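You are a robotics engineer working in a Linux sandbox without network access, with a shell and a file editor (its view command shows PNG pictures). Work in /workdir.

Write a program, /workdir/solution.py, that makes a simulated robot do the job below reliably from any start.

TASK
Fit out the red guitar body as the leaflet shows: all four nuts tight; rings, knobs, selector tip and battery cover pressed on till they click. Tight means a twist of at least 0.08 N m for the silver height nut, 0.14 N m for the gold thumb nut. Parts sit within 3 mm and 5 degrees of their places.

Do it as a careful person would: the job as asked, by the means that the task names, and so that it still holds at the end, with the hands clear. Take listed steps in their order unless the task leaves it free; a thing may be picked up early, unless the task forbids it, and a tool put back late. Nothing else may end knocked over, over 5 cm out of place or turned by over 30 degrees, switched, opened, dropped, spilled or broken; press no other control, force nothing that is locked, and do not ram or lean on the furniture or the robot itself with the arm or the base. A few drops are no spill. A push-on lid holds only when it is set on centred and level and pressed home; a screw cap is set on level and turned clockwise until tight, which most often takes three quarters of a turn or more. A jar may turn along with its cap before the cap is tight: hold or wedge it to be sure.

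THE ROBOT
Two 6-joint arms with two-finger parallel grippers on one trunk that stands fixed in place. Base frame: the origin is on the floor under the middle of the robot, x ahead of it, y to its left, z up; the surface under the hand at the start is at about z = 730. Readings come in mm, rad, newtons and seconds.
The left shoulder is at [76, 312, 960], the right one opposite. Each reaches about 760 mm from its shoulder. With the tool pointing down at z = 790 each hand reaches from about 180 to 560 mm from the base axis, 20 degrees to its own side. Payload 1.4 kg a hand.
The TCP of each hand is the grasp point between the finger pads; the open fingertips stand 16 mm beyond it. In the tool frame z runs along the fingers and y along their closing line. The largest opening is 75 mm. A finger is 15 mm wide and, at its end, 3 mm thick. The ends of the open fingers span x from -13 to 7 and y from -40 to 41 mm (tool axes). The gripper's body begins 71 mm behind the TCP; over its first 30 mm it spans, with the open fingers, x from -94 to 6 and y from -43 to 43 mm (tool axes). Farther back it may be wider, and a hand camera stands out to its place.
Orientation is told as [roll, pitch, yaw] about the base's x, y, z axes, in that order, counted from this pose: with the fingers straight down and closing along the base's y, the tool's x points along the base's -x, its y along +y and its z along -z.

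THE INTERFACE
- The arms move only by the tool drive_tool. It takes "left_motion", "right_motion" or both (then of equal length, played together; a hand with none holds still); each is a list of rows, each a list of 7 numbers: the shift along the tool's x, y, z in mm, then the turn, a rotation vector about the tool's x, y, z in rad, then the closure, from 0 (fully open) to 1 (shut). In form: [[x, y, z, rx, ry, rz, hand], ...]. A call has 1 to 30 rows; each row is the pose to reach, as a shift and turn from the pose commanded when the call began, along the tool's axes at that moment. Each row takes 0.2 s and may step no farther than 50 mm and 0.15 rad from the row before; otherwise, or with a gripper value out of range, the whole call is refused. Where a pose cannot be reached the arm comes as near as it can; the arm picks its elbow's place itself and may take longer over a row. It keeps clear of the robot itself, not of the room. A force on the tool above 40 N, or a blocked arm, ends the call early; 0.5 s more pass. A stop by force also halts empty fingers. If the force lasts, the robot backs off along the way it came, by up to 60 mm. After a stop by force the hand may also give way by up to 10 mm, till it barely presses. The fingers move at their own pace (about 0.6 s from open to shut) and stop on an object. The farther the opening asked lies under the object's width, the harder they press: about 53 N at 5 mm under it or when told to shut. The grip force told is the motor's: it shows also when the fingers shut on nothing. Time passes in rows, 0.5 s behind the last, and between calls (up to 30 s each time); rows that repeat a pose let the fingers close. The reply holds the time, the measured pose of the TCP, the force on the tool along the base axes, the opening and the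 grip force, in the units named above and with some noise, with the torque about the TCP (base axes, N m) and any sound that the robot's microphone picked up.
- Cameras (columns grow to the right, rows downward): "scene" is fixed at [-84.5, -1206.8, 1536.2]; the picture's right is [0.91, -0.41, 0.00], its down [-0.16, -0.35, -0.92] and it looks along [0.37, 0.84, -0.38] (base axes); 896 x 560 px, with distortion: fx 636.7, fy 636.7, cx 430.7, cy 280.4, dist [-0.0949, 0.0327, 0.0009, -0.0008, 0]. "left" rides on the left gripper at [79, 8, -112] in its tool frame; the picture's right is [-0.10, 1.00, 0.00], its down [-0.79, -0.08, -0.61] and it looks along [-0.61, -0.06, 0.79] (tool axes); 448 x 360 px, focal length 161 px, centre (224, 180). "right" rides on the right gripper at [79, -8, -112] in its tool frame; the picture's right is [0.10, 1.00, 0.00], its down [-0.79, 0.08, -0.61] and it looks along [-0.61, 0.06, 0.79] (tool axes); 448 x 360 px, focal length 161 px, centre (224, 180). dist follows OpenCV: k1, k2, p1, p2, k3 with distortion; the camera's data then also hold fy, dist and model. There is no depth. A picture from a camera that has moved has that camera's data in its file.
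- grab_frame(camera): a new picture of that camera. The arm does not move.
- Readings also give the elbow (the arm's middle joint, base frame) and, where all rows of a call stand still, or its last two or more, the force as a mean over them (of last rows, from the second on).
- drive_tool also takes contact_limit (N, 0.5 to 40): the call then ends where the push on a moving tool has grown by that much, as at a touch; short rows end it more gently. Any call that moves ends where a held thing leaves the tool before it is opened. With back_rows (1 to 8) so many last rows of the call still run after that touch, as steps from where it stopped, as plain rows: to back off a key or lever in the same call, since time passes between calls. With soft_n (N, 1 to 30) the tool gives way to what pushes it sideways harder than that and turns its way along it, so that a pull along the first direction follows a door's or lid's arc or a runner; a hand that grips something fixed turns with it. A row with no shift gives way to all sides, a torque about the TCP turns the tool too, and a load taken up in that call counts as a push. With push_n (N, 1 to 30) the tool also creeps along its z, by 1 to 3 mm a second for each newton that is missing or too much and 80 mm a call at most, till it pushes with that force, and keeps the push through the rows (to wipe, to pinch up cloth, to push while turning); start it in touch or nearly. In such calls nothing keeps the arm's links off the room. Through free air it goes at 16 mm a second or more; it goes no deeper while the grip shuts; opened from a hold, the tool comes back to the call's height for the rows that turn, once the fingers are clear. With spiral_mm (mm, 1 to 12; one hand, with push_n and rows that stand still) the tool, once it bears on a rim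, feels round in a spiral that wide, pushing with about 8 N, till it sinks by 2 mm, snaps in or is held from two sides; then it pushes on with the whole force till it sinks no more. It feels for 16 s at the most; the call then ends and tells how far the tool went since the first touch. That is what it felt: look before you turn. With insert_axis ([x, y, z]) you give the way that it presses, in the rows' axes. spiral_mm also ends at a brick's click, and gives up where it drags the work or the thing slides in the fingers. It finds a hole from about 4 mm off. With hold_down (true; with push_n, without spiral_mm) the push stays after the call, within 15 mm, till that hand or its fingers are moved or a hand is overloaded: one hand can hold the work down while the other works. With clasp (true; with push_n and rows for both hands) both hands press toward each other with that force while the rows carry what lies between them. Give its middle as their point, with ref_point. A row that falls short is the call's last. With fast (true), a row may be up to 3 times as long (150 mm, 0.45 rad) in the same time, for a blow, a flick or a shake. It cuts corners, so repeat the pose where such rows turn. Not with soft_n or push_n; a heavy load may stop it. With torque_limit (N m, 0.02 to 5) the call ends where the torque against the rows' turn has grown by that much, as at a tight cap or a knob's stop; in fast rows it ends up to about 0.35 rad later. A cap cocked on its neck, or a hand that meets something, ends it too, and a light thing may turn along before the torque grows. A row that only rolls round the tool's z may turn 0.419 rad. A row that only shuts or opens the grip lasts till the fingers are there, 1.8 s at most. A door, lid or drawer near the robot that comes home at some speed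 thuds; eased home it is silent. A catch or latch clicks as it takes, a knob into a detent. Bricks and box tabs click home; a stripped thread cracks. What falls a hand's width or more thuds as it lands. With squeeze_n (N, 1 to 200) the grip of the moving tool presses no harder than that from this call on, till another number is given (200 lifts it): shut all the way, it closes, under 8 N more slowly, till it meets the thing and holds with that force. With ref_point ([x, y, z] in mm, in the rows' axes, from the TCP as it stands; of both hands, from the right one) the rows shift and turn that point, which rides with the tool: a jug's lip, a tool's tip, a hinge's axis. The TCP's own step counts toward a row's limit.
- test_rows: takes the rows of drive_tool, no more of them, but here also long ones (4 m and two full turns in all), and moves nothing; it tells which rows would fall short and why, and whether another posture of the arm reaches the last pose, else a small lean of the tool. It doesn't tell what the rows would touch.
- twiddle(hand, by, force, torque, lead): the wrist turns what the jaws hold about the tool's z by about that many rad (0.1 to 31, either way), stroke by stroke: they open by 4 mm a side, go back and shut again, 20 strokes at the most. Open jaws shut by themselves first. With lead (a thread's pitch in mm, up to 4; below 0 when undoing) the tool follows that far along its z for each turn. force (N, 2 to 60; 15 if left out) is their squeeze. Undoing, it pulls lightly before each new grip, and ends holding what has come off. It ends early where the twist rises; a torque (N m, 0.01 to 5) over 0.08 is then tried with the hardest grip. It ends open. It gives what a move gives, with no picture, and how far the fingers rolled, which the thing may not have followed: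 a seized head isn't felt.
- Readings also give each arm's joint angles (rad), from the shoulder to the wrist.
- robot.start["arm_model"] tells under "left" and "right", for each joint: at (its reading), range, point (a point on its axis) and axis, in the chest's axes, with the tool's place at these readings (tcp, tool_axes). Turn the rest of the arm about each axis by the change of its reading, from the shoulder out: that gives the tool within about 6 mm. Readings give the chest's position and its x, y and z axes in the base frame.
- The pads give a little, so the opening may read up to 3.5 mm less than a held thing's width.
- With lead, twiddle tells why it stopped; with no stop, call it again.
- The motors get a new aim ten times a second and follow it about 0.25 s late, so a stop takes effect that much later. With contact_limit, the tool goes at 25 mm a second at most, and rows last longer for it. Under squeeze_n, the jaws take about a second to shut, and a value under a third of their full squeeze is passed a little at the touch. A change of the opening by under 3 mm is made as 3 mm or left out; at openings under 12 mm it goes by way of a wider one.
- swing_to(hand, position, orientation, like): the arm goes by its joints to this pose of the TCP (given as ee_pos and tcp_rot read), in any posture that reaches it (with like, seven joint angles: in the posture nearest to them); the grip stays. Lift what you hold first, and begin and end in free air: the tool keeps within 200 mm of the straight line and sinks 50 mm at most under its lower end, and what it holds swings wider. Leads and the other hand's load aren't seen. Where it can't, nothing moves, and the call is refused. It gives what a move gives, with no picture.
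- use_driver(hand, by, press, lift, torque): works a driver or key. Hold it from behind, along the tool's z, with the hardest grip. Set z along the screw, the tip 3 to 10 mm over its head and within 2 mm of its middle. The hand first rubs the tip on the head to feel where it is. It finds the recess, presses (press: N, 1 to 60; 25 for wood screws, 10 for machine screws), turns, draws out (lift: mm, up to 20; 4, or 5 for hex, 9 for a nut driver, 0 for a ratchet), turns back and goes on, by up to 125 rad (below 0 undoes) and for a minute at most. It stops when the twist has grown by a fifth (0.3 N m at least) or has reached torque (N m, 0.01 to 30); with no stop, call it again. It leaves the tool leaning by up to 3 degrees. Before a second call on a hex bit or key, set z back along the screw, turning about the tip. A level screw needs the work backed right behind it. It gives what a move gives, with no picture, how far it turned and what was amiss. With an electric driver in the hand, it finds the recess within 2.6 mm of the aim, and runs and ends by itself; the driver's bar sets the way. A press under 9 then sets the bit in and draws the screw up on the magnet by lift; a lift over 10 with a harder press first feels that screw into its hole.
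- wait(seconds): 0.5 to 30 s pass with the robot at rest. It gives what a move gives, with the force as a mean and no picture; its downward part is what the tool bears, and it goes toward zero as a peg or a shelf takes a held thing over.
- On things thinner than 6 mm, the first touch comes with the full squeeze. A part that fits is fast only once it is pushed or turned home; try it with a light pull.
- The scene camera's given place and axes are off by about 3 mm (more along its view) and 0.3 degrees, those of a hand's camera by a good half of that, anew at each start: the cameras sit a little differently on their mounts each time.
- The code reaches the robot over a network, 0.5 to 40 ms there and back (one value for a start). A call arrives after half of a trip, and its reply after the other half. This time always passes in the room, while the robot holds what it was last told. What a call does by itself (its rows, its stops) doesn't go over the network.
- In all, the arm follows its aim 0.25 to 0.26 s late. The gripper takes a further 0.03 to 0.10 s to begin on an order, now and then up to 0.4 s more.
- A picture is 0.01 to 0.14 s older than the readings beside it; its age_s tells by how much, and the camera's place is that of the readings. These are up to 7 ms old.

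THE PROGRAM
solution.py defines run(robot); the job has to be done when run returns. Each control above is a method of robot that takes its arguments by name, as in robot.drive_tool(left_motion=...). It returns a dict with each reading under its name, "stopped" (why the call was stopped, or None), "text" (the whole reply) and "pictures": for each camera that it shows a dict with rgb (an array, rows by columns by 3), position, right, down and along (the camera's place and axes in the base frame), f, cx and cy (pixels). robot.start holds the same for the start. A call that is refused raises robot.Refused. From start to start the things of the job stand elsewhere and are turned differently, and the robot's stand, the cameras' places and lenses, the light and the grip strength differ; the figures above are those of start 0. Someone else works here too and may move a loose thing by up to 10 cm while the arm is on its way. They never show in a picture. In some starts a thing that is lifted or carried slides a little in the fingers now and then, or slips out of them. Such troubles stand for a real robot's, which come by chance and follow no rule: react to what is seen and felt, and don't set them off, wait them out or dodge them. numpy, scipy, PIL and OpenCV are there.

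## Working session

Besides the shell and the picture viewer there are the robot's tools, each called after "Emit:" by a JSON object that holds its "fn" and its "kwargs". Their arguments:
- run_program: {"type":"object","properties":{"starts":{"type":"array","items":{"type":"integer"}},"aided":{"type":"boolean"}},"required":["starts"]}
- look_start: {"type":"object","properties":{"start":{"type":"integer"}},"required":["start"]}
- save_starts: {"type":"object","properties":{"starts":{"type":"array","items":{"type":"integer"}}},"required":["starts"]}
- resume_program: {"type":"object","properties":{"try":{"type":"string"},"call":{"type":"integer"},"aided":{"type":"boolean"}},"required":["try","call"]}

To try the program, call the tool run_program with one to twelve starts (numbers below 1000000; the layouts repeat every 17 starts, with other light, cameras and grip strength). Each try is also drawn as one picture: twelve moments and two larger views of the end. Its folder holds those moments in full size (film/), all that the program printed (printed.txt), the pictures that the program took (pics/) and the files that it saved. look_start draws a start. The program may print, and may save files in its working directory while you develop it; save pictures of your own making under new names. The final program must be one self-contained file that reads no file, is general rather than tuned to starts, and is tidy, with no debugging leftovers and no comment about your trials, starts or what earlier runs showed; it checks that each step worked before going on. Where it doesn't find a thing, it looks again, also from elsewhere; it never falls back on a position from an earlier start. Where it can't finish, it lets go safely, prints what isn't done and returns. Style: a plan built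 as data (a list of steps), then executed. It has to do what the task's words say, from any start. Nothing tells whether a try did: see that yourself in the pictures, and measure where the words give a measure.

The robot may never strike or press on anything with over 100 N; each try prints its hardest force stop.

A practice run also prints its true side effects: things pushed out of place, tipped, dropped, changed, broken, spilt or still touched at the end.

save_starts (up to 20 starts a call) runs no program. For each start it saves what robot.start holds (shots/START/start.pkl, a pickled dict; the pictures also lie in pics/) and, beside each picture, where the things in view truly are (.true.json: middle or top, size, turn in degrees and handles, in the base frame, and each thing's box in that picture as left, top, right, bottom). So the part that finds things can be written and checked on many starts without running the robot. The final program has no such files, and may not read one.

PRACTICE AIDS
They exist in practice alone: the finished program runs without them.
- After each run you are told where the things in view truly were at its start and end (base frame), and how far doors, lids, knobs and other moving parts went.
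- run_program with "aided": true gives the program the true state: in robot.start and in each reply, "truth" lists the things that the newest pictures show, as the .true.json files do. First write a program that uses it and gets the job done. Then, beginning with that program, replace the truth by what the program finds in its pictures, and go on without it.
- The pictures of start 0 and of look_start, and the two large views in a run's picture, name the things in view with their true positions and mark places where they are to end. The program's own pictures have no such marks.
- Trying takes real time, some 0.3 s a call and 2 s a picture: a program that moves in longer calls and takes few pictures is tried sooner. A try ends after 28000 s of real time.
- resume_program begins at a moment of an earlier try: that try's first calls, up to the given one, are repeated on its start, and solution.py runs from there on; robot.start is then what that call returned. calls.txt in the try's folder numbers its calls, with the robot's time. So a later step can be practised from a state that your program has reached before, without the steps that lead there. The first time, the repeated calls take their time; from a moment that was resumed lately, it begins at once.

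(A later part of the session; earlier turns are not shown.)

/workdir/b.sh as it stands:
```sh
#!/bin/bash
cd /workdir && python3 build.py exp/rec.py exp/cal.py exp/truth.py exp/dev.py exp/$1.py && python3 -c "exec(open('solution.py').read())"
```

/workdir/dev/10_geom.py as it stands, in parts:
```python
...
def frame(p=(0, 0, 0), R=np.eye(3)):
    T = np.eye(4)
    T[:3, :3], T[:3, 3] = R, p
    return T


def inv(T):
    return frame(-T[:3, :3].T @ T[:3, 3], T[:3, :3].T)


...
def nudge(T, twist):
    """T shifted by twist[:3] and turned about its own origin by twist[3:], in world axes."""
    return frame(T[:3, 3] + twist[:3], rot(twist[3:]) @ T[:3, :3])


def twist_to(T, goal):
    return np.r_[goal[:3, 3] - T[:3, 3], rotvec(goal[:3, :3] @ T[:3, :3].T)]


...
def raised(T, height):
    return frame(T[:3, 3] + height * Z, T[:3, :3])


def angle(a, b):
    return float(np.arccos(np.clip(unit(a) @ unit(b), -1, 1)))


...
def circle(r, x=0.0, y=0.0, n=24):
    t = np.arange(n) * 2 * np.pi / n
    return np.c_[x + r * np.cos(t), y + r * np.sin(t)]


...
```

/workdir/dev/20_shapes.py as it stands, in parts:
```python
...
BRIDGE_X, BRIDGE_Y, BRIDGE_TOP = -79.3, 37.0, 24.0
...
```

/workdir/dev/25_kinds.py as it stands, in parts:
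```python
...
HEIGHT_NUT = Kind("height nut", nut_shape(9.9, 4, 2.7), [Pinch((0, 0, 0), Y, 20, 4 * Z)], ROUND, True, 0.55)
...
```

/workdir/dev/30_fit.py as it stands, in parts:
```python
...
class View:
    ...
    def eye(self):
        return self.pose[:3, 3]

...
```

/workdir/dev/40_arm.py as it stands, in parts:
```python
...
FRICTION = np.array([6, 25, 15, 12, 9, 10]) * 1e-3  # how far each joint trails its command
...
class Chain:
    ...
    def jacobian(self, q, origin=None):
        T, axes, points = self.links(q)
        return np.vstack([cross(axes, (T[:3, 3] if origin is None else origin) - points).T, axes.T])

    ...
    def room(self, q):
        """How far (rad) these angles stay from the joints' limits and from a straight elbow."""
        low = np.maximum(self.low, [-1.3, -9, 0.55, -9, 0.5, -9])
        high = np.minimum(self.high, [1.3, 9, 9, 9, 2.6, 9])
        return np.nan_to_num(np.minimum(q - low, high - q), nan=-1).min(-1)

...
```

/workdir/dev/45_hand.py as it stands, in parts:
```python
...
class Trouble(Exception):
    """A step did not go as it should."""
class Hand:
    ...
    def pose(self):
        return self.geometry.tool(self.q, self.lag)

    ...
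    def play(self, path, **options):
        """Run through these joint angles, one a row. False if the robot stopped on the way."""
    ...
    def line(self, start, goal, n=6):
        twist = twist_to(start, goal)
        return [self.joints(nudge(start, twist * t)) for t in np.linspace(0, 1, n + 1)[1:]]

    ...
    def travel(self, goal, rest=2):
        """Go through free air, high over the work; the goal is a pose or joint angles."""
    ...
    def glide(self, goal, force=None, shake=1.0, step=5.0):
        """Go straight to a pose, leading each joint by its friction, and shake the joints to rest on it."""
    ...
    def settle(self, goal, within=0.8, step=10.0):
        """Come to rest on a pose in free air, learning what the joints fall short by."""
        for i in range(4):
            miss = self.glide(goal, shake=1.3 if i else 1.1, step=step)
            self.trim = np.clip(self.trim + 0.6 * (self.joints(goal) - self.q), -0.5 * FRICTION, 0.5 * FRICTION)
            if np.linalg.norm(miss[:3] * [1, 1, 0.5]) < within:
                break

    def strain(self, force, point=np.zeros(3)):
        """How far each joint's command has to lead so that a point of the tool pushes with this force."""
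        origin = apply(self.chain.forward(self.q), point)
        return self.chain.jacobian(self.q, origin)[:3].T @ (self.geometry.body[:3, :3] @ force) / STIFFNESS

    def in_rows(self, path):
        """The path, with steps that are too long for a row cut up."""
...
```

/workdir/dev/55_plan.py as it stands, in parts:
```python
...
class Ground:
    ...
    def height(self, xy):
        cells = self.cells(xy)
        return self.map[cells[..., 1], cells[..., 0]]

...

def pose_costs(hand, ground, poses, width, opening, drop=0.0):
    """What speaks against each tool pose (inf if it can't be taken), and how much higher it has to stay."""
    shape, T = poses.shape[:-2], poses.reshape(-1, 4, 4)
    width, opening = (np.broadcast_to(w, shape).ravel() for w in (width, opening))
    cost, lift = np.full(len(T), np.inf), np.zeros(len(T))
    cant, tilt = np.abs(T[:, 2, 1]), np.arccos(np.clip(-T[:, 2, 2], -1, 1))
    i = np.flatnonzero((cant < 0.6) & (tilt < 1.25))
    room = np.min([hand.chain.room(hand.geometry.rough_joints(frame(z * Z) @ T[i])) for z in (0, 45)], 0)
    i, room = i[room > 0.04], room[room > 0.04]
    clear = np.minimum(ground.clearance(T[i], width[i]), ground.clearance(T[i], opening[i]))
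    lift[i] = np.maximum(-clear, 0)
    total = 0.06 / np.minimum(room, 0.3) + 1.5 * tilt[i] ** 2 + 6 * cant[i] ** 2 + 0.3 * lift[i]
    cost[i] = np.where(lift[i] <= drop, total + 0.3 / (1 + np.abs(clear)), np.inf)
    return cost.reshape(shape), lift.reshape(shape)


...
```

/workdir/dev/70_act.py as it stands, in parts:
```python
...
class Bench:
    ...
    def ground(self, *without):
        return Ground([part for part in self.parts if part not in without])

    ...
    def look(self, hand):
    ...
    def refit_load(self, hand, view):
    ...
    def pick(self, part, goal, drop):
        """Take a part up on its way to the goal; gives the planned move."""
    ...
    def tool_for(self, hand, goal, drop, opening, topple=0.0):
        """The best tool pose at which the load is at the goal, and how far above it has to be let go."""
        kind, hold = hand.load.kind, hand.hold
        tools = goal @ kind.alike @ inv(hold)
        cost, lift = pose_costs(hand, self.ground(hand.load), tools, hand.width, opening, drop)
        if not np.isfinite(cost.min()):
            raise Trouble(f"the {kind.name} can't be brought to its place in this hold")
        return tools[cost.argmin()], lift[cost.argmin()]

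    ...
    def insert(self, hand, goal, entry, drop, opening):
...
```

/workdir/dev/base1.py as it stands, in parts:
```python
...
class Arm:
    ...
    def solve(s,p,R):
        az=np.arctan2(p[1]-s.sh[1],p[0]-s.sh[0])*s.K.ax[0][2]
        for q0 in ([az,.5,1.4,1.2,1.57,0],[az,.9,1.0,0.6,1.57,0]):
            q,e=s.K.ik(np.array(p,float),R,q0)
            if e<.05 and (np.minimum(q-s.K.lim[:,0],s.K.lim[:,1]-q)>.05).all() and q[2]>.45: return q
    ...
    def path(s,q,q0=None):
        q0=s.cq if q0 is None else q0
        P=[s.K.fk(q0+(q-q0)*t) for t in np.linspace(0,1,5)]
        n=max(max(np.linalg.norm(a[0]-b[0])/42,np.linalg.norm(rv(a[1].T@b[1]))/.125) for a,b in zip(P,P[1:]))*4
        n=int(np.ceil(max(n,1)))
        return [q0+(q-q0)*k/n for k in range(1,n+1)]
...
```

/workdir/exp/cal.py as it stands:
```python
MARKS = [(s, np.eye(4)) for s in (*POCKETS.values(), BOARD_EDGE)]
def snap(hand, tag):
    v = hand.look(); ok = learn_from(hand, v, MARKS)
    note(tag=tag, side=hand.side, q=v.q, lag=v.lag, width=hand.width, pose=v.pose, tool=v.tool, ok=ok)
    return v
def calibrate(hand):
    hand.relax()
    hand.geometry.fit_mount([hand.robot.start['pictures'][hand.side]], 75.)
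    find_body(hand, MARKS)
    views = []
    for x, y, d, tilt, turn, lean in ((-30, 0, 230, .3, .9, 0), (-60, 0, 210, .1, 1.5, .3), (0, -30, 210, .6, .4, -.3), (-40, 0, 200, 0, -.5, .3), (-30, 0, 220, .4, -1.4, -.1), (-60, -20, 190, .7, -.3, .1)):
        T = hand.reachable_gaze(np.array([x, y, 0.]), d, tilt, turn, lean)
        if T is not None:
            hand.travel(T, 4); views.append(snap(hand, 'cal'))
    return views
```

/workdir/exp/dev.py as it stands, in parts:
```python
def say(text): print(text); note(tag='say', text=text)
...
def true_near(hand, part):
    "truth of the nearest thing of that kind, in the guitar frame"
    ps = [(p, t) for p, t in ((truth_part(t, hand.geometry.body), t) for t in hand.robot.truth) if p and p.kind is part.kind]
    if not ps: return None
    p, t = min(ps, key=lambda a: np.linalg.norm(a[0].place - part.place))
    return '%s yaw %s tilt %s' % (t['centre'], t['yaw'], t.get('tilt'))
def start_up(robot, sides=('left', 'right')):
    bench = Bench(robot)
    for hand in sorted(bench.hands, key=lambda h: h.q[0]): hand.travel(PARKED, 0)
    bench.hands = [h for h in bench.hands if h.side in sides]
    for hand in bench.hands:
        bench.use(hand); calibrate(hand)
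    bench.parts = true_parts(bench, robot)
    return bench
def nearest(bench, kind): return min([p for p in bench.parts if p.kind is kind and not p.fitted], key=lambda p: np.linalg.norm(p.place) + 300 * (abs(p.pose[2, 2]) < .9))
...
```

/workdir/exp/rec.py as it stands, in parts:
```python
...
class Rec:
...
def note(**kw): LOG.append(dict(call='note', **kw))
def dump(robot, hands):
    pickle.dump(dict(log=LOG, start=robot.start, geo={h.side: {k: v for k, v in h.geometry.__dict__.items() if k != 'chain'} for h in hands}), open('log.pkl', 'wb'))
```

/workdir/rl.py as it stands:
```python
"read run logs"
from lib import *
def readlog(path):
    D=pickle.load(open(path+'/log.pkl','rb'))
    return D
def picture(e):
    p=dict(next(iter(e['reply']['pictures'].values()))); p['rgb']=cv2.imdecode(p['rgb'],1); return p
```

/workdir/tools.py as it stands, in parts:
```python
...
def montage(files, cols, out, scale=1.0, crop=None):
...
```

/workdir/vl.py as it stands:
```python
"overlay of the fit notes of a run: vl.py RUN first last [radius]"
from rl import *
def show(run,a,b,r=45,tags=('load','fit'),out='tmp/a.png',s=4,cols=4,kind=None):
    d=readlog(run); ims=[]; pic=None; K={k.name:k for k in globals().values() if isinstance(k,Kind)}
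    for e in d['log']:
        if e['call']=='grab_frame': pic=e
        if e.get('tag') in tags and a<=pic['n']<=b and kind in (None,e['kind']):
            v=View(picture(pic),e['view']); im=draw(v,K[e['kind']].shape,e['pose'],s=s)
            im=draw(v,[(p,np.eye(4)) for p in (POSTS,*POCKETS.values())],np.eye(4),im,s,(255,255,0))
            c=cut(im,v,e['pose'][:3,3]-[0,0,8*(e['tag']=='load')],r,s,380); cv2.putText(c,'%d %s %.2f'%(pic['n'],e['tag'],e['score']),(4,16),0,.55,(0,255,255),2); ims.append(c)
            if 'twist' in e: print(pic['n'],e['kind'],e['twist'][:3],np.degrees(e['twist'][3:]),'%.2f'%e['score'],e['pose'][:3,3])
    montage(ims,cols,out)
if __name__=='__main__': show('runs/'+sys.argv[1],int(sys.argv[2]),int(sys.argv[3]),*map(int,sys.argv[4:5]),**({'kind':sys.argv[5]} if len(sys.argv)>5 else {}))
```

```bash
cd /workdir
python3 - <<'E'
import sys; sys.path.insert(0,'/workdir')
from rl import *
for r in ('009_start0','010_start5','010_start7'):
    d=readlog('runs/'+r)
    print({str(t) [:200] for e in d['log'] for t in (e.get('reply') or {}).get('truth') or [] if ('body' in t['name'] or 'leaflet' in t['name']) and t.pop('box',1)})
p='/workdir/dev/45_hand.py'; s=open(p).read()
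a=s.index('    def strain(')
s=s[:a]+'''    def rates(self):
        """How the TCP moves with each joint."""
        return self.geometry.body[:3, :3].T @ self.chain.jacobian(self.q)[:3]

    def dip(self, depth):
        """Go down (or up) a little by the shoulder alone, which alone keeps its line in spite of the friction."""
        turn, aim = -depth / self.rates()[2, 1], self.aim.copy()
        aim[1] = self.q[1] + self.trim[1] + np.sign(turn) * FRICTION[1]
        if not self.play([aim + share * turn * np.eye(6)[1] for share in (0, 0.33, 0.67, 1)]):
            raise Trouble("the hand met something")

    def landing(self, z):
        """Where a dip would bring the TCP at this height."""
        way, place = self.rates()[:, 1], self.pose[:3, 3]
        return (place + way * (z - place[2]) / way[2])[:2]

    def point(self, place, within=0.45):
        """Turn the wrist a little until a dip would bring the TCP to this place."""
        wrist = np.array([0, 0, 0, 1, 1, 0])
        for _ in range(4):
            miss = place[:2] - self.landing(place[2])
            if np.linalg.norm(miss) < within:
                break
            rates = self.rates()
            rates = rates[:2] - np.outer(rates[:2, 1], rates[2] / rates[2, 1])
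            q = self.q.copy()
            q[3:5] += np.linalg.solve(rates[:, 3:5], miss)
            aim = np.where(wrist, q + self.trim, self.aim)
            swings = np.repeat([1.35, -1.2, 1.05, -0.9, 0.75, 0], 2)[:-1]
            self.play([aim + s * FRICTION * wrist for s in swings])
            self.trim = self.trim + 0.4 * wrist * np.clip(q - self.q, -0.004, 0.004)
            note(tag='point', miss=place[:2] - self.landing(place[2]), dq=self.q - q, was=miss)

'''+s[a:]
open(p,'w').write(s)
p='/workdir/dev/55_plan.py'; s=open(p).read()
s=s.replace("def pose_costs(hand, ground, poses, width, opening, drop=0.0):","def pose_costs(hand, ground, poses, width, opening, drop=0.0, spare=0.06):")
s=s.replace("i, room = i[room > 0.04], room[room > 0.04]","i, room = i[room > spare], room[room > spare]")
open(p,'w').write(s)
p='/workdir/dev/70_act.py'; s=open(p).read()
s=s.replace('''        tools = goal @ kind.alike @ inv(hold)
        cost, lift = pose_costs(hand, self.ground(hand.load), tools, hand.width, opening, drop)''','''        tools = goal @ kind.alike @ inv(hold)
        cost, lift = pose_costs(hand, self.ground(hand.load), tools, hand.width, opening, drop, 0.02)''')
open(p,'w').write(s)
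E
cat > exp/m2.py <<'E'
def run(robot):
    robot = Rec(robot); bench = None; rng = np.random.default_rng(3)
    try:
        bench = start_up(robot, ('left',)); h = bench.hands[0]
        kind, at, entry, drop = HEIGHT_NUT, (BRIDGE_X, -BRIDGE_Y, 11), 17, 2
        part = nearest(bench, kind); goal = frame(at)
        move = bench.pick(part, goal, drop)
        tool, lift = bench.tool_for(h, goal, 4, 36.); goal = tool @ h.hold
        say('tilt %.2f' % angle(tool[:3, 2], -Z))
        h.travel(raised(tool, entry + 15), 3); h.settle(raised(tool, entry + 8)); view = bench.look(h); bench.refit_load(h, view)
        tool = h.pose @ inv(view.tool) @ goal @ inv(h.hold); top = entry
        for k in range(40):
            d = rng.uniform(-3, 3, 2) * (k > 0); T = raised(nudge(tool, np.r_[d, 0, 0, 0, 0]), top)
            if k % 5 == 0 or abs(h.pose[2, 3] - T[2, 3] - 4) > 2: h.settle(raised(T, 5), 1.5)
            h.point(T[:3, 3]); land = h.landing(T[2, 3]) - tool[:2, 3]; z0 = h.pose[2, 3] - tool[2, 3]
            h.dip(z0 - top + 7); e = twist_to(tool, h.pose)
            note(tag='peck', d=d, land=land, z0=z0, end=e[:3], F=h.reply['left_ft_force'])
            h.dip(e[2] - top - 4)
            if k % 10 == 9:
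                view = bench.look(h); say(true_near(h, part)); hold = h.hold; bench.refit_load(h, view); h.hold = hold
    except Exception:
        traceback.print_exc()
    dump(robot, bench.hands)
E
./b.sh m2
```

```text
set()
set()
set()
```

Emit:
{"fn": "run_program", "kwargs": {"starts": [16,4,0], "aided": true}}

```text
start 16: the program ran to its end; ended at 633 s after 292 calls; force stops 0; side effects: guitar wheel1 is still touched; picture: runs/014_start16/film.png
truly, at the start (base frame, mm): black guitar pickup middle [414.0, 262.0, 755.0], turned -58.0 degrees; silver guitar pickup middle [436.0, 195.0, 755.0], turned -90.0 degrees; silver guitar bridge middle [549.0, 120.0, 747.0], turned -90.0 degrees; gold tailpiece middle [436.0, 122.0, 748.0], turned -90.0 degrees; silver control plate middle [506.0, -478.0, 758.0], turned -61.0 degrees; pickup selector middle [411.0, -570.0, 746.0], turned -59.0 degrees; blue preamp battery middle [525.0, -355.0, 750.0], turned 22.0 degrees; cream pickup ring middle [605.0, 330.0, 742.0], turned 78.0 degrees; cream pickup ring middle [598.0, 200.0, 746.0], turned -24.0 degrees; silver height nut middle [280.0, 334.0, 734.0], turned 75.0 degrees; gold thumb nut middle [346.0, 218.0, 748.0], turned -21.0 degrees; silver height nut middle [286.0, 115.0, 746.0], turned -169.0 degrees; gold thumb nut middle [284.0, -79.0, 748.0], turned 118.0 degrees; black control knob middle [425.0, -315.0, 750.0], turned -141.0 degrees; black control knob middle [269.0, -418.0, 738.0], turned 18.0 degrees; orange selector tip middle [469.0, -547.0, 736.0], turned -68.0 degrees
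truly, at the end (base frame, mm): black guitar pickup middle [414.0, 262.0, 755.0], turned -58.0 degrees; silver guitar pickup middle [436.0, 195.0, 755.0], turned -90.0 degrees; silver guitar bridge middle [549.0, 120.0, 747.0], turned -90.0 degrees; gold tailpiece middle [436.0, 122.0, 748.0], turned -90.0 degrees; silver control plate middle [506.0, -478.0, 758.0], turned -61.0 degrees; pickup selector middle [411.0, -570.0, 746.0], turned -59.0 degrees; blue preamp battery middle [525.0, -355.0, 750.0], turned 22.0 degrees; cream pickup ring middle [598.0, 200.0, 746.0], turned -24.0 degrees; silver height nut middle [280.0, 334.0, 734.0], turned 75.0 degrees; gold thumb nut middle [346.0, 218.0, 748.0], turned -21.0 degrees; silver height nut middle [433.0, -30.0, 816.0], turned -8.0 degrees; gold thumb nut middle [284.0, -79.0, 748.0], turned 118.0 degrees; black control knob middle [425.0, -315.0, 750.0], turned -141.0 degrees; black control knob middle [269.0, -418.0, 738.0], turned 18.0 degrees; orange selector tip middle [469.0, -547.0, 736.0], turned -68.0 degrees; black battery cover middle [378.0, -429.0, 751.0], turned 154.0 degrees
  hover score 0.76
  hover score 0.72
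  left cost 2.2 tilt 0.01 final True miss [0.  0.3 0. ] width 17.7 of 20
tilt 0.01
[426.0, -30.0, 805.0] yaw -9.0 tilt 1
[428.0, -30.0, 809.0] yaw -8.0 tilt 1
[428.0, -30.0, 811.0] yaw -8.0 tilt 1
[433.0, -30.0, 816.0] yaw -8.0 tilt 1

start 4: the program ran to its end; ended at 688 s after 312 calls; force stops 0; side effects: guitar wheel1 is still touched; picture: runs/014_start4/film.png
truly, at the start (base frame, mm): black guitar pickup middle [531.0, 351.0, 755.0], turned -18.0 degrees; silver guitar pickup middle [536.0, 245.0, 755.0], turned -90.0 degrees; silver guitar bridge middle [724.0, 11.0, 735.0], turned -3.0 degrees; gold tailpiece middle [536.0, 172.0, 748.0], turned -90.0 degrees; silver control plate middle [518.0, -421.0, 758.0], turned 91.0 degrees; pickup selector middle [494.0, -277.0, 763.0], turned 73.0 degrees; blue preamp battery middle [363.0, -38.0, 738.0], turned -81.0 degrees; cream pickup ring middle [630.0, 362.0, 746.0], turned 49.0 degrees; cream pickup ring middle [653.0, 174.0, 746.0], turned -115.0 degrees; silver height nut middle [362.0, 246.0, 734.0], turned 109.0 degrees; gold thumb nut middle [388.0, 72.0, 748.0], turned -131.0 degrees; silver height nut middle [410.0, 248.0, 746.0], turned -166.0 degrees; gold thumb nut middle [403.0, 330.0, 748.0], turned 64.0 degrees; black control knob middle [737.0, -301.0, 740.0], turned -79.0 degrees; black control knob middle [549.0, -260.0, 750.0], turned -167.0 degrees; orange selector tip middle [421.0, -251.0, 748.0], turned 177.0 degrees
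truly, at the end (base frame, mm): black guitar pickup middle [531.0, 351.0, 755.0], turned -18.0 degrees; silver guitar pickup middle [536.0, 245.0, 755.0], turned -90.0 degrees; silver guitar bridge middle [724.0, 11.0, 735.0], turned -3.0 degrees; gold tailpiece middle [536.0, 172.0, 748.0], turned -90.0 degrees; silver control plate middle [518.0, -421.0, 758.0], turned 91.0 degrees; pickup selector middle [494.0, -277.0, 763.0], turned 73.0 degrees; blue preamp battery middle [363.0, -38.0, 738.0], turned -81.0 degrees; cream pickup ring middle [630.0, 362.0, 746.0], turned 49.0 degrees; cream pickup ring middle [653.0, 174.0, 746.0], turned -115.0 degrees; silver height nut middle [362.0, 246.0, 734.0], turned 109.0 degrees; gold thumb nut middle [388.0, 72.0, 748.0], turned -131.0 degrees; silver height nut middle [534.0, 24.0, 815.0], turned 7.0 degrees; black control knob middle [737.0, -301.0, 740.0], turned -79.0 degrees; black control knob middle [549.0, -260.0, 750.0], turned -167.0 degrees; orange selector tip middle [421.0, -251.0, 748.0], turned 177.0 degrees; black battery cover middle [659.0, -345.0, 751.0], turned 96.0 degrees
  hover score 0.78
  hover score 0.73
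  left cost 3.6 tilt 0.25 final True miss [-0.6  0.5  0.1] width 17.5 of 20
tilt 0.27
[529.0, 20.0, 811.0] yaw 7.0 tilt 1
[529.0, 22.0, 810.0] yaw 8.0 tilt 1
[529.0, 22.0, 811.0] yaw 8.0 tilt 1
[534.0, 24.0, 815.0] yaw 7.0 tilt 2

start 0: the program ran to its end; ended at 47 s after 26 calls; force stops 0; side effects: none; picture: runs/014_start0/film.png
truly, at the start (base frame, mm): black guitar pickup middle [332.0, 353.0, 755.0], turned -177.0 degrees; silver guitar pickup middle [409.0, 438.0, 743.0], turned 92.0 degrees; silver guitar bridge middle [599.0, 220.0, 747.0], turned -90.0 degrees; gold tailpiece middle [346.0, -18.0, 748.0], turned -7.0 degrees; silver control plate middle [375.0, -382.0, 758.0], turned 134.0 degrees; pickup selector middle [353.0, -203.0, 763.0], turned -30.0 degrees; blue preamp battery middle [486.0, -418.0, 750.0], turned -76.0 degrees; cream pickup ring middle [628.0, 413.0, 746.0], turned 149.0 degrees; cream pickup ring middle [658.0, 287.0, 747.0], turned 76.0 degrees; silver height nut middle [518.0, 433.0, 734.0], turned 175.0 degrees; gold thumb nut middle [522.0, 346.0, 748.0], turned -32.0 degrees; silver height nut middle [387.0, 263.0, 746.0], turned -177.0 degrees; gold thumb nut middle [351.0, 221.0, 748.0], turned 82.0 degrees; black control knob middle [541.0, -206.0, 750.0], turned 105.0 degrees; black control knob middle [637.0, -293.0, 750.0], turned -141.0 degrees; orange selector tip middle [439.0, -293.0, 748.0], turned 162.0 degrees
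truly, at the end (base frame, mm): black guitar pickup middle [332.0, 353.0, 755.0], turned -177.0 degrees; silver guitar pickup middle [409.0, 438.0, 743.0], turned 92.0 degrees; silver guitar bridge middle [599.0, 220.0, 747.0], turned -90.0 degrees; gold tailpiece middle [346.0, -18.0, 748.0], turned -7.0 degrees; silver control plate middle [375.0, -382.0, 758.0], turned 134.0 degrees; pickup selector middle [353.0, -203.0, 763.0], turned -30.0 degrees; blue preamp battery middle [486.0, -418.0, 750.0], turned -76.0 degrees; cream pickup ring middle [628.0, 413.0, 746.0], turned 149.0 degrees; gold thumb nut middle [522.0, 346.0, 748.0], turned -32.0 degrees; silver height nut middle [386.0, 263.0, 746.0], turned -178.0 degrees; gold thumb nut middle [351.0, 221.0, 748.0], turned 82.0 degrees; black control knob middle [541.0, -206.0, 750.0], turned 105.0 degrees; black control knob middle [637.0, -293.0, 750.0], turned -141.0 degrees; orange selector tip middle [439.0, -293.0, 748.0], turned 162.0 degrees; black battery cover middle [628.0, -414.0, 751.0], turned 72.0 degrees; red travel guitar body middle [517.0, -8.0, 773.0], turned -90.0 degrees
  hover score 0.22
  left cost 2.1 tilt 0.00 final True miss [-0.4 -2.9  7. ] width 0.0 of 20
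Traceback (most recent call last):
  File "solution.py", line 1351, in run
    tool, lift = bench.tool_for(h, goal, 4, 36.); goal = tool @ h.hold
                 ~~~~~~~~~~~~~~^^^^^^^^^^^^^^^^^
  File "solution.py", line 1252, in tool_for
    raise Trouble(f"the {kind.name} can't be brought to its place in this hold")
<run_path>.Trouble: the height nut can't be brought to its place in this hold
```

```bash
cd /workdir && cat > tmp/peck.py <<'E'
import sys; sys.path.insert(0,'/workdir')
from rl import *
np.set_printoptions(precision=1)
for r in sys.argv[1:]:
    d=readlog('runs/'+r); L=d['log']
    P=[e for e in L if e.get('tag')=='point']; M=np.array([e['miss'] for e in P]); print(r,'points',len(P),'rms',np.sqrt((M**2).mean(0)),'dq',np.array([e['dq'] for e in P]).mean(0)*1e3,np.array([e['dq'] for e in P]).std(0)*1e3)
    for e in sorted([e for e in L if e.get('tag')=='peck'],key=lambda e:e['end'][2]): print(e['d'],e['land'],'%.1f'%e['z0'],e['end'],e['F'][2],end=' | ')
    print([ (e['twist'][:3], round(e['score'],2)) for e in L if e.get('tag')=='load'])
E
python3 tmp/peck.py 014_start16 014_start4
```

```text
014_start16 points 122 rms [0.7 1. ] dq [ 0.  -0.9 -0.8  2.5 -0.1  0. ] [0.9 2.2 3.9 4.2 1.7 1. ]
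[-0.4  1.6] [-0.2  1.2] 20.2 [-2.1 -0.5 10.1] 0.8 | [-0.7  0.1] [-1.  -0.3] 23.2 [-1.3 -0.6 12.7] 0.9 | [-0.4  0.5] [-1.1  0.7] 23.2 [-0.9 -0.7 12.9] 2.2 | [-1.9  1.5] [-1.9  1.2] 23.0 [-2.6  0.2 12.9] 1.3 | [1.1 1.9] [0.8 2.5] 22.8 [ 0.3  1.3 13. ] 3.9 | [2.  0.9] [1.7 0.8] 23.6 [ 1.5  1.1 13.1] 3.6 | [ 1.2 -1.2] [ 1.6 -2.6] 24.0 [ 1.2 -3.1 13.2] 2.6 | [-1.2  1.5] [-1.2  1.8] 26.0 [-1.6  0.6 13.2] 1.1 | [ 0.4 -0.6] [ 0.2 -0.8] 24.2 [ 0.1 -0.9 13.2] 2.0 | [0.6 2.8] [0.2 2.6] 23.2 [-1.2  2.1 13.2] 2.5 | [1.5 0.4] [1.9 1.2] 27.8 [ 1.8  0.  13.3] 2.8 | [-0.1 -2.1] [-0.3 -2.2] 21.1 [-1.1 -3.  13.3] 1.8 | [ 2.1 -2. ] [ 2.1 -2. ] 21.3 [ 1.5 -2.5 13.3] 1.5 | [1.7 1.7] [1.8 2. ] 24.5 [ 1.4  0.4 13.3] 2.9 | [ 2.2 -1.3] [ 2.1 -1.7] 23.2 [ 1.1 -2.4 13.4] 1.5 | [ 1.3 -1.7] [ 2.  -1.7] 21.6 [ 0.9 -2.6 13.4] 1.7 | [ 2.3 -2.4] [ 2.1 -3.6] 25.4 [ 1.7 -4.2 13.4] 4.1 | [ 0.7 -1.8] [ 0.  -1.3] 21.1 [ 0.  -1.7 13.4] 3.5 | [-2.7 -0.8] [-2.5 -0.8] 22.6 [-2.9 -1.8 13.4] 2.2 | [ 2.1 -0.6] [ 1.3 -0.8] 23.3 [ 2.  -1.8 13.5] 4.6 | [1.8 0.5] [1.4 0.5] 25.3 [ 0.6 -0.1 13.5] 2.1 | [-2.8  1.2] [-3.9 -0.3] 18.7 [-3.9 -1.1 13.5] 0.9 | [-1.3  0.9] [-2.4  1.1] 18.9 [-1.9  0.3 13.5] 1.9 | [-3.   2.8] [-2.9  3.2] 24.6 [-3.5  2.1 13.6] 0.9 | [-0. -0.] [-0.8 -1.7] 21.9 [-1.2 -2.4 13.6] 3.1 | [ 2.5 -1.8] [ 2.1 -1.8] 24.9 [ 1.3 -2.9 13.6] 2.3 | [ 1.2 -1.2] [ 1.  -1.1] 25.3 [ 1.5 -3.3 13.6] 1.5 | [-1.2 -1.1] [-0.6 -0.5] 23.3 [-1.6 -1.3 13.6] 2.3 | [1.4 2.7] [1.2 3.1] 23.8 [ 1.2  1.6 13.7] 2.3 | [-1.8  0.8] [-2.3  0.7] 23.1 [-2.2 -0.7 13.7] 4.5 | [-2.4 -0.4] [-2.5 -0.8] 21.1 [-3.2 -1.2 13.8] 2.4 | [-0.1 -2. ] [ 1.2 -1.6] 24.7 [ 1.  -3.1 13.8] 3.2 | [2.4 0.5] [2.3 0.1] 22.7 [ 1.3 -0.7 13.9] 1.1 | [-0.8 -2.5] [-0.3 -2.5] 22.5 [-1.9 -2.8 14.2] 0.7 | [ 1.4 -2.3] [ 1.7 -2.1] 21.3 [ 0.4 -2.2 14.3] 2.1 | [2.8 0.7] [2.7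 0.7] 21.1 [ 2.  -0.6 14.3] 0.8 | [-0.2  1.6] [-0.3  1.8] 23.3 [ 0.1  0.6 14.7] 1.2 | [-2.5 -1.8] [-1.5 -1.5] 21.9 [-1.9 -1.8 15.4] 1.6 | [1.  2.6] [0.8 1. ] 26.1 [ 0.6  0.9 15.4] 2.4 | [-1.7  2.2] [-1.5  1.4] 22.2 [-1.1  2.8 16.6] 1.6 | [(array([-0.4, -0.4, -0.2]), np.float64(0.57)), (array([ 0.1, -0.2,  0.2]), np.float64(0.49)), (array([0.4, 0.1, 0.2]), np.float64(0.58)), (array([0.2, 0. , 0.2]), np.float64(0.46)), (array([0.4, 0.1, 0.3]), np.float64(0.54)), (array([0.5, 0.1, 0.4]), np.float64(0.53))]
014_start4 points 122 rms [0.9 0.8] dq [ 0.  -0.6 -1.5  2.4 -0.8 -0.1] [0.9 2.4 6.8 4.1 3.9 0.9]
[-0.7  0.1] [-0.7 -0.7] 21.8 [-0.9 -1.5 12.7] 0.6 | [ 0.7 -1.8] [ 0.6 -1.8] 23.2 [-1.  -2.5 12.9] 1.3 | [1.5 0.4] [1.6 0.8] 27.0 [ 0.8 -0.5 13. ] 2.7 | [-1.2 -1.1] [-1.5 -1.1] 21.3 [-1.8 -1.6 13.1] 1.0 | [-1.9  1.5] [-1.3  2.6] 24.1 [-2.1  1.5 13.1] 1.6 | [1.7 1.7] [2.1 1.9] 24.8 [ 1.6  0.7 13.2] 1.3 | [-0.1 -2.1] [ 0.8 -2. ] 22.3 [-0.  -2.5 13.3] 1.4 | [1.1 1.9] [0.4 0.9] 22.7 [-0.7  0.3 13.4] 2.4 | [-1.8  0.8] [-1.7  0.7] 21.8 [-2.   0.3 13.6] 1.9 | [2.  0.9] [1.7 0.7] 24.9 [ 1.4 -0.2 13.6] 1.3 | [-2.8  1.2] [-2.8  1. ] 20.4 [-3.1  1.  13.7] 1.6 | [ 1.3 -1.7] [ 0.2 -3.1] 25.0 [ 0.  -3.8 13.7] 2.7 | [-1.2  1.5] [-1.6  1.4] 20.5 [-1.7  0.6 13.7] 2.9 | [-3.   2.8] [-3.1  3.2] 24.1 [-3.6  2.5 13.7] 1.8 | [1.  2.6] [1.7 2.9] 24.7 [ 1.4  2.2 13.8] 3.5 | [ 1.2 -1.2] [ 0.9 -1.4] 23.5 [ 0.4 -2.3 13.9] 1.2 | [-0.4  0.5] [-0.5  0.5] 23.5 [-0.7 -0.6 13.9] 1.9 | [-2.4 -0.4] [-1.9 -1. ] 24.9 [-3.1 -1.2 14. ] 4.0 | [-0.8 -2.5] [-0.4 -2.5] 27.8 [-1.8 -3.4 14. ] 2.7 | [1.4 2.7] [1.5 2.9] 24.4 [ 1.3  2.6 14. ] 2.3 | [ 1.4 -2.3] [ 1.4 -2.2] 24.5 [ 1.4 -3.5 14. ] 2.2 | [-0.1 -2. ] [-0.7 -2.5] 26.6 [-0.7 -3.5 14. ] 1.1 | [-0.2  1.6] [0.4 2.9] 17.1 [-1.2  1.8 14.1] 1.1 | [ 1.2 -1.2] [ 1.1 -1. ] 24.1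 [ 0.7 -1.9 14.2] 2.0 | [-1.3  0.9] [-1.4  0.2] 18.2 [-1.8 -1.  14.5] 1.8 | [ 0.4 -0.6] [-1.4 -2.8] 25.1 [-1.3 -3.6 14.8] 0.9 | [ 2.2 -1.3] [ 2.2 -1.2] 23.2 [ 2.2 -2.1 14.9] 1.5 | [ 2.3 -2.4] [ 1.6 -2.7] 23.4 [ 2.6 -3.8 15. ] 1.9 | [-1.7  2.2] [-3.1  3. ] 31.2 [-3.2  2.1 15. ] 1.4 | [2.8 0.7] [3.2 0.6] 24.2 [ 3.  -0.1 15.1] 1.9 | [ 2.1 -2. ] [ 2.1 -2.4] 22.0 [ 2.1 -2.8 15.1] 0.6 | [2.4 0.5] [2.3 0.1] 22.9 [ 1.4  0.1 15.3] 1.6 | [-0.4  1.6] [-1.4  0.2] 21.5 [-1.1  0.1 15.5] 2.3 | [0.6 2.8] [0.6 2.6] 26.7 [ 1.   2.3 16.7] 1.2 | [ 2.1 -0.6] [ 0.8 -0.3] 27.7 [ 1.6 -1.  16.7] 1.8 | [1.8 0.5] [2.1 0.5] 25.8 [ 1.7  0.4 16.9] 1.1 | [ 2.5 -1.8] [ 2.1 -3. ] 19.9 [ 2.1 -3.  17. ] 1.5 | [-0. -0.] [-0.3 -0.4] 21.9 [ 0.3  0.1 18. ] 2.0 | [-2.5 -1.8] [-2.9 -1.4] 26.2 [-3.1 -0.6 18.8] 1.9 | [-2.7 -0.8] [-2.4 -0.9] 22.1 [-2.5 -0.7 19.1] 2.2 | [(array([-0.7,  0.1, -0.2]), np.float64(0.53)), (array([ 0.3, -0.1,  0.3]), np.float64(0.6)), (array([-0.3,  0. , -0.1]), np.float64(0.64)), (array([-0.1, -0.1,  0. ]), np.float64(0.61)), (array([-0.2, -0. ,  0. ]), np.float64(0.58)), (array([-0.6, -0. , -0.2]), np.float64(0.56))]
```

```bash
cd /workdir && cat > tmp/peck2.py <<'E'
import sys; sys.path.insert(0,'/workdir')
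from rl import *
np.set_printoptions(precision=1)
for r in sys.argv[1:]:
    d=readlog('runs/'+r); L=d['log']
    for e in L:
        if e['call']=='grab_frame': pic=e
        if e.get('tag')=='load':
            p=e['pose'][:3,3]; ts=[t['centre'] for t in pic['reply']['truth'] if t['name']=='silver height nut' and t['centre'][2]>765]
            t=np.array(ts[0]); print(pic['n'],p,t,'origin',t-[p[1],-p[0],p[2]], 'cam z',e['view'][2,3].round(1))
E
python3 tmp/peck2.py 014_start16 014_start4; python3 vl.py 014_start16 30 999 30; cp tmp/a.png tmp/b.png;  python3 vl.py 014_start4 30 999 30 >/dev/null; python3 -c "
import cv2,numpy as np
cv2.imwrite('/workdir/tmp/a.png',np.vstack([cv2.imread('/workdir/tmp/b.png')[:380],cv2.imread('/workdir/tmp/a.png')[:380]]))"
```

```text
28 [-220.4 -176.8    0.4] [290. 114. 779.] origin [ 466.8 -106.4  778.6] cam z 122.1
34 [-78.3 -37.   35.5] [428. -29. 815.] origin [ 465.  -107.3  779.5] cam z 156.3
107 [-77.  -39.4  25.7] [426. -30. 805.] origin [ 465.4 -107.   779.3] cam z 148.5
174 [-77.1 -37.7  29.6] [428. -30. 809.] origin [ 465.7 -107.1  779.4] cam z 150.0
235 [-76.6 -37.1  31.9] [428. -30. 811.] origin [ 465.1 -106.6  779.1] cam z 152.7
292 [-77.1 -32.8  36.2] [433. -30. 816.] origin [ 465.8 -107.1  779.8] cam z 157.5
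31 [-303.1 -151.2   -1.1] [415. 246. 777.] origin [566.2 -57.1 778.1] cam z 142.0
38 [-79.1 -35.5  33. ] [530.  22. 812.] origin [565.5 -57.1 779. ] cam z 177.2
110 [-76.3 -36.7  31.6] [529.  20. 811.] origin [565.7 -56.3 779.4] cam z 175.1
185 [-78.7 -37.2  30.6] [529.  22. 810.] origin [566.2 -56.7 779.4] cam z 175.0
248 [-79.1 -36.8  29.9] [529.  22. 811.] origin [565.8 -57.1 781.1] cam z 174.6
312 [-80.1 -32.5  34.4] [534.  24. 815.] origin [566.5 -56.1 780.6] cam z 179.6
34 height nut [ 0.1  -0.23  0.16] [-0.17  0.16  0.  ] 0.49 [-78.28 -36.97  35.49]
107 height nut [0.39 0.06 0.22] [-0.08 -0.16  0.  ] 0.58 [-76.95 -39.44  25.75]
174 height nut [0.15 0.01 0.16] [-0.12  0.05  0.  ] 0.46 [-77.12 -37.71  29.64]
235 height nut [0.44 0.1  0.3 ] [-0.08 -0.12  0.  ] 0.54 [-76.65 -37.07  31.91]
292 height nut [0.49 0.11 0.36] [-0.04 -0.2   0.  ] 0.53 [-77.06 -32.75  36.24]
```

View /workdir/tmp/a.png

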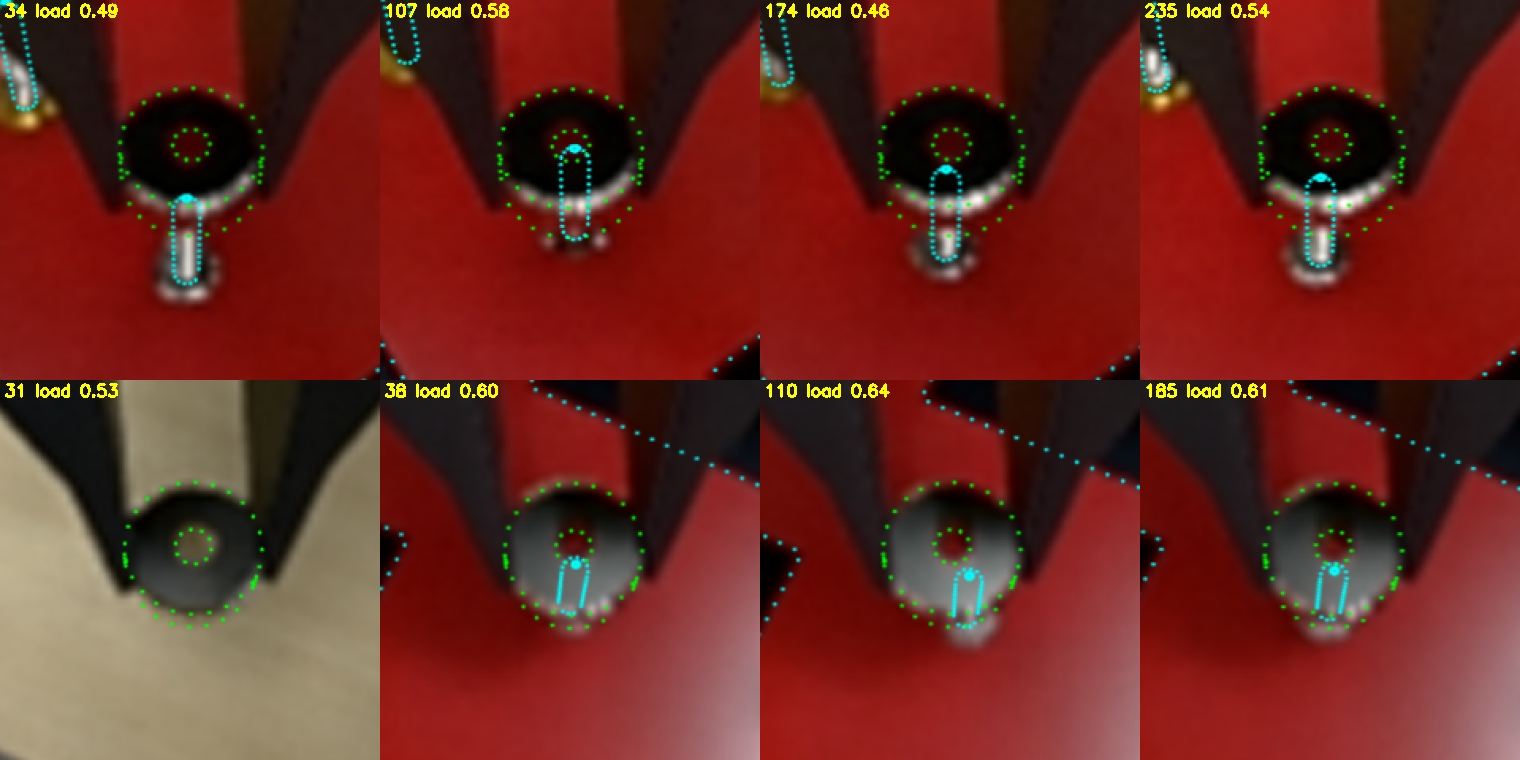

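```bash
cd /workdir && python3 - <<'E'
p='/workdir/dev/45_hand.py'; s=open(p).read()
a=s.index('    def point('); b=s.index('    def strain(')
s=s[:a]+'''    def wiggle(self, force, size, rows=12):
        """Push down with the shoulder and the elbow, and stir the wrist so that the load slides into a hole."""
        strain = self.strain(-force * Z)
        aim = self.q + self.trim + strain + FRICTION * np.sign(strain) * [0, 1, 0, 0, 0, 0]
        turns = np.arange(rows) * np.pi / 2.5
        stir = size * np.sin(np.linspace(0.5, np.pi, rows))[:, None] ** 0.5 * FRICTION
        stir *= np.c_[0 * turns, 0 * turns, 0 * turns, np.cos(turns), np.sin(turns), 0 * turns]
        self.play(self.in_rows(aim + stir))

'''+s[b:]
open(p,'w').write(s)
E
cat > exp/m2.py <<'E'
def run(robot):
    robot = Rec(robot); bench = None; rng = np.random.default_rng(3)
    try:
        bench = start_up(robot, ('left',)); h = bench.hands[0]
        kind, at, entry, drop = HEIGHT_NUT, (BRIDGE_X, BRIDGE_Y, 11), 13.5, 2
        part = nearest(bench, kind); goal = frame(at)
        move = bench.pick(part, goal, drop)
        tool, lift = bench.tool_for(h, goal, 4, 36.); goal = tool @ h.hold
        say('tilt %.2f cam %s' % (angle(tool[:3, 2], -Z), tool[2, 0]))
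        h.travel(raised(tool, entry + 15), 3); h.settle(raised(tool, entry + 8)); view = bench.look(h); bench.refit_load(h, view)
        tool = h.pose @ inv(view.tool) @ goal @ inv(h.hold); top = entry
        for k in range(60):
            d = rng.uniform(-2, 2, 2) * (k > 0); T = raised(nudge(tool, np.r_[d, 0, 0, 0, 0]), top)
            way = h.rates()[:, 1]; A = frame(T[:3, 3] + way * 5 / way[2], T[:3, :3])
            h.settle(A, 2.5); z0 = h.pose[2, 3] - tool[2, 3]; pred = h.landing(T[2, 3]) - tool[:2, 3]
            h.dip(z0 - top + 2); e0 = twist_to(tool, h.pose)
            mode = k % 3
            h.wiggle(*((2, 3), (2, 6), (4, 5))[mode]); e = twist_to(tool, h.pose)
            note(tag='peck', d=d, pred=pred, land=e0[:3], z0=z0, end=e[:3], F=h.reply['left_ft_force'], mode=mode)
            h.glide(raised(h.pose, top + 6 - e[2]), shake=0)
            if k % 20 == 19:
                view = bench.look(h); say(true_near(h, part)); hold = h.hold; bench.refit_load(h, view); h.hold = hold
    except Exception:
        traceback.print_exc()
    dump(robot, bench.hands)
E
./b.sh m2
cat > tmp/peck.py <<'E'
import sys; sys.path.insert(0,'/workdir')
from rl import *
np.set_printoptions(precision=1)
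ims=[]
for r in sys.argv[1:]:
    d=readlog('runs/'+r); L=[e for e in d['log'] if e.get('tag')=='peck']
    print(r,'land-d',np.mean([e['land'][:2]-e['d'] for e in L],0),np.std([e['land'][:2]-e['d'] for e in L],0),'land-pred',np.std([e['land'][:2]-e['pred'] for e in L],0),'z',np.median([e['land'][2] for e in L]), 'end z',np.sort([e['end'][2] for e in L]).round(0))
    zc=np.median([e['land'][2] for e in L])
    for m in range(3):
        im=np.full((400,400,3),255,np.uint8)
        for i in range(-4,5): cv2.line(im,(200+40*i,0),(200+40*i,400),(220,220,220)); cv2.line(im,(0,200+40*i),(400,200+40*i),(220,220,220))
        for e in L:
            if e['mode']!=m: continue
            a,b=(tuple((200+40*e[k][:2]*[1,-1]).astype(int).tolist()) for k in ('land','end')); ok=e['end'][2]<zc-2
            cv2.line(im,a,b,(150,150,150)); cv2.circle(im,a,6,(0,160,0) if ok else (0,0,255),-1)
        ims.append(im)
montage(ims,3,'tmp/a.png')
E
```

```text
(no output)
```

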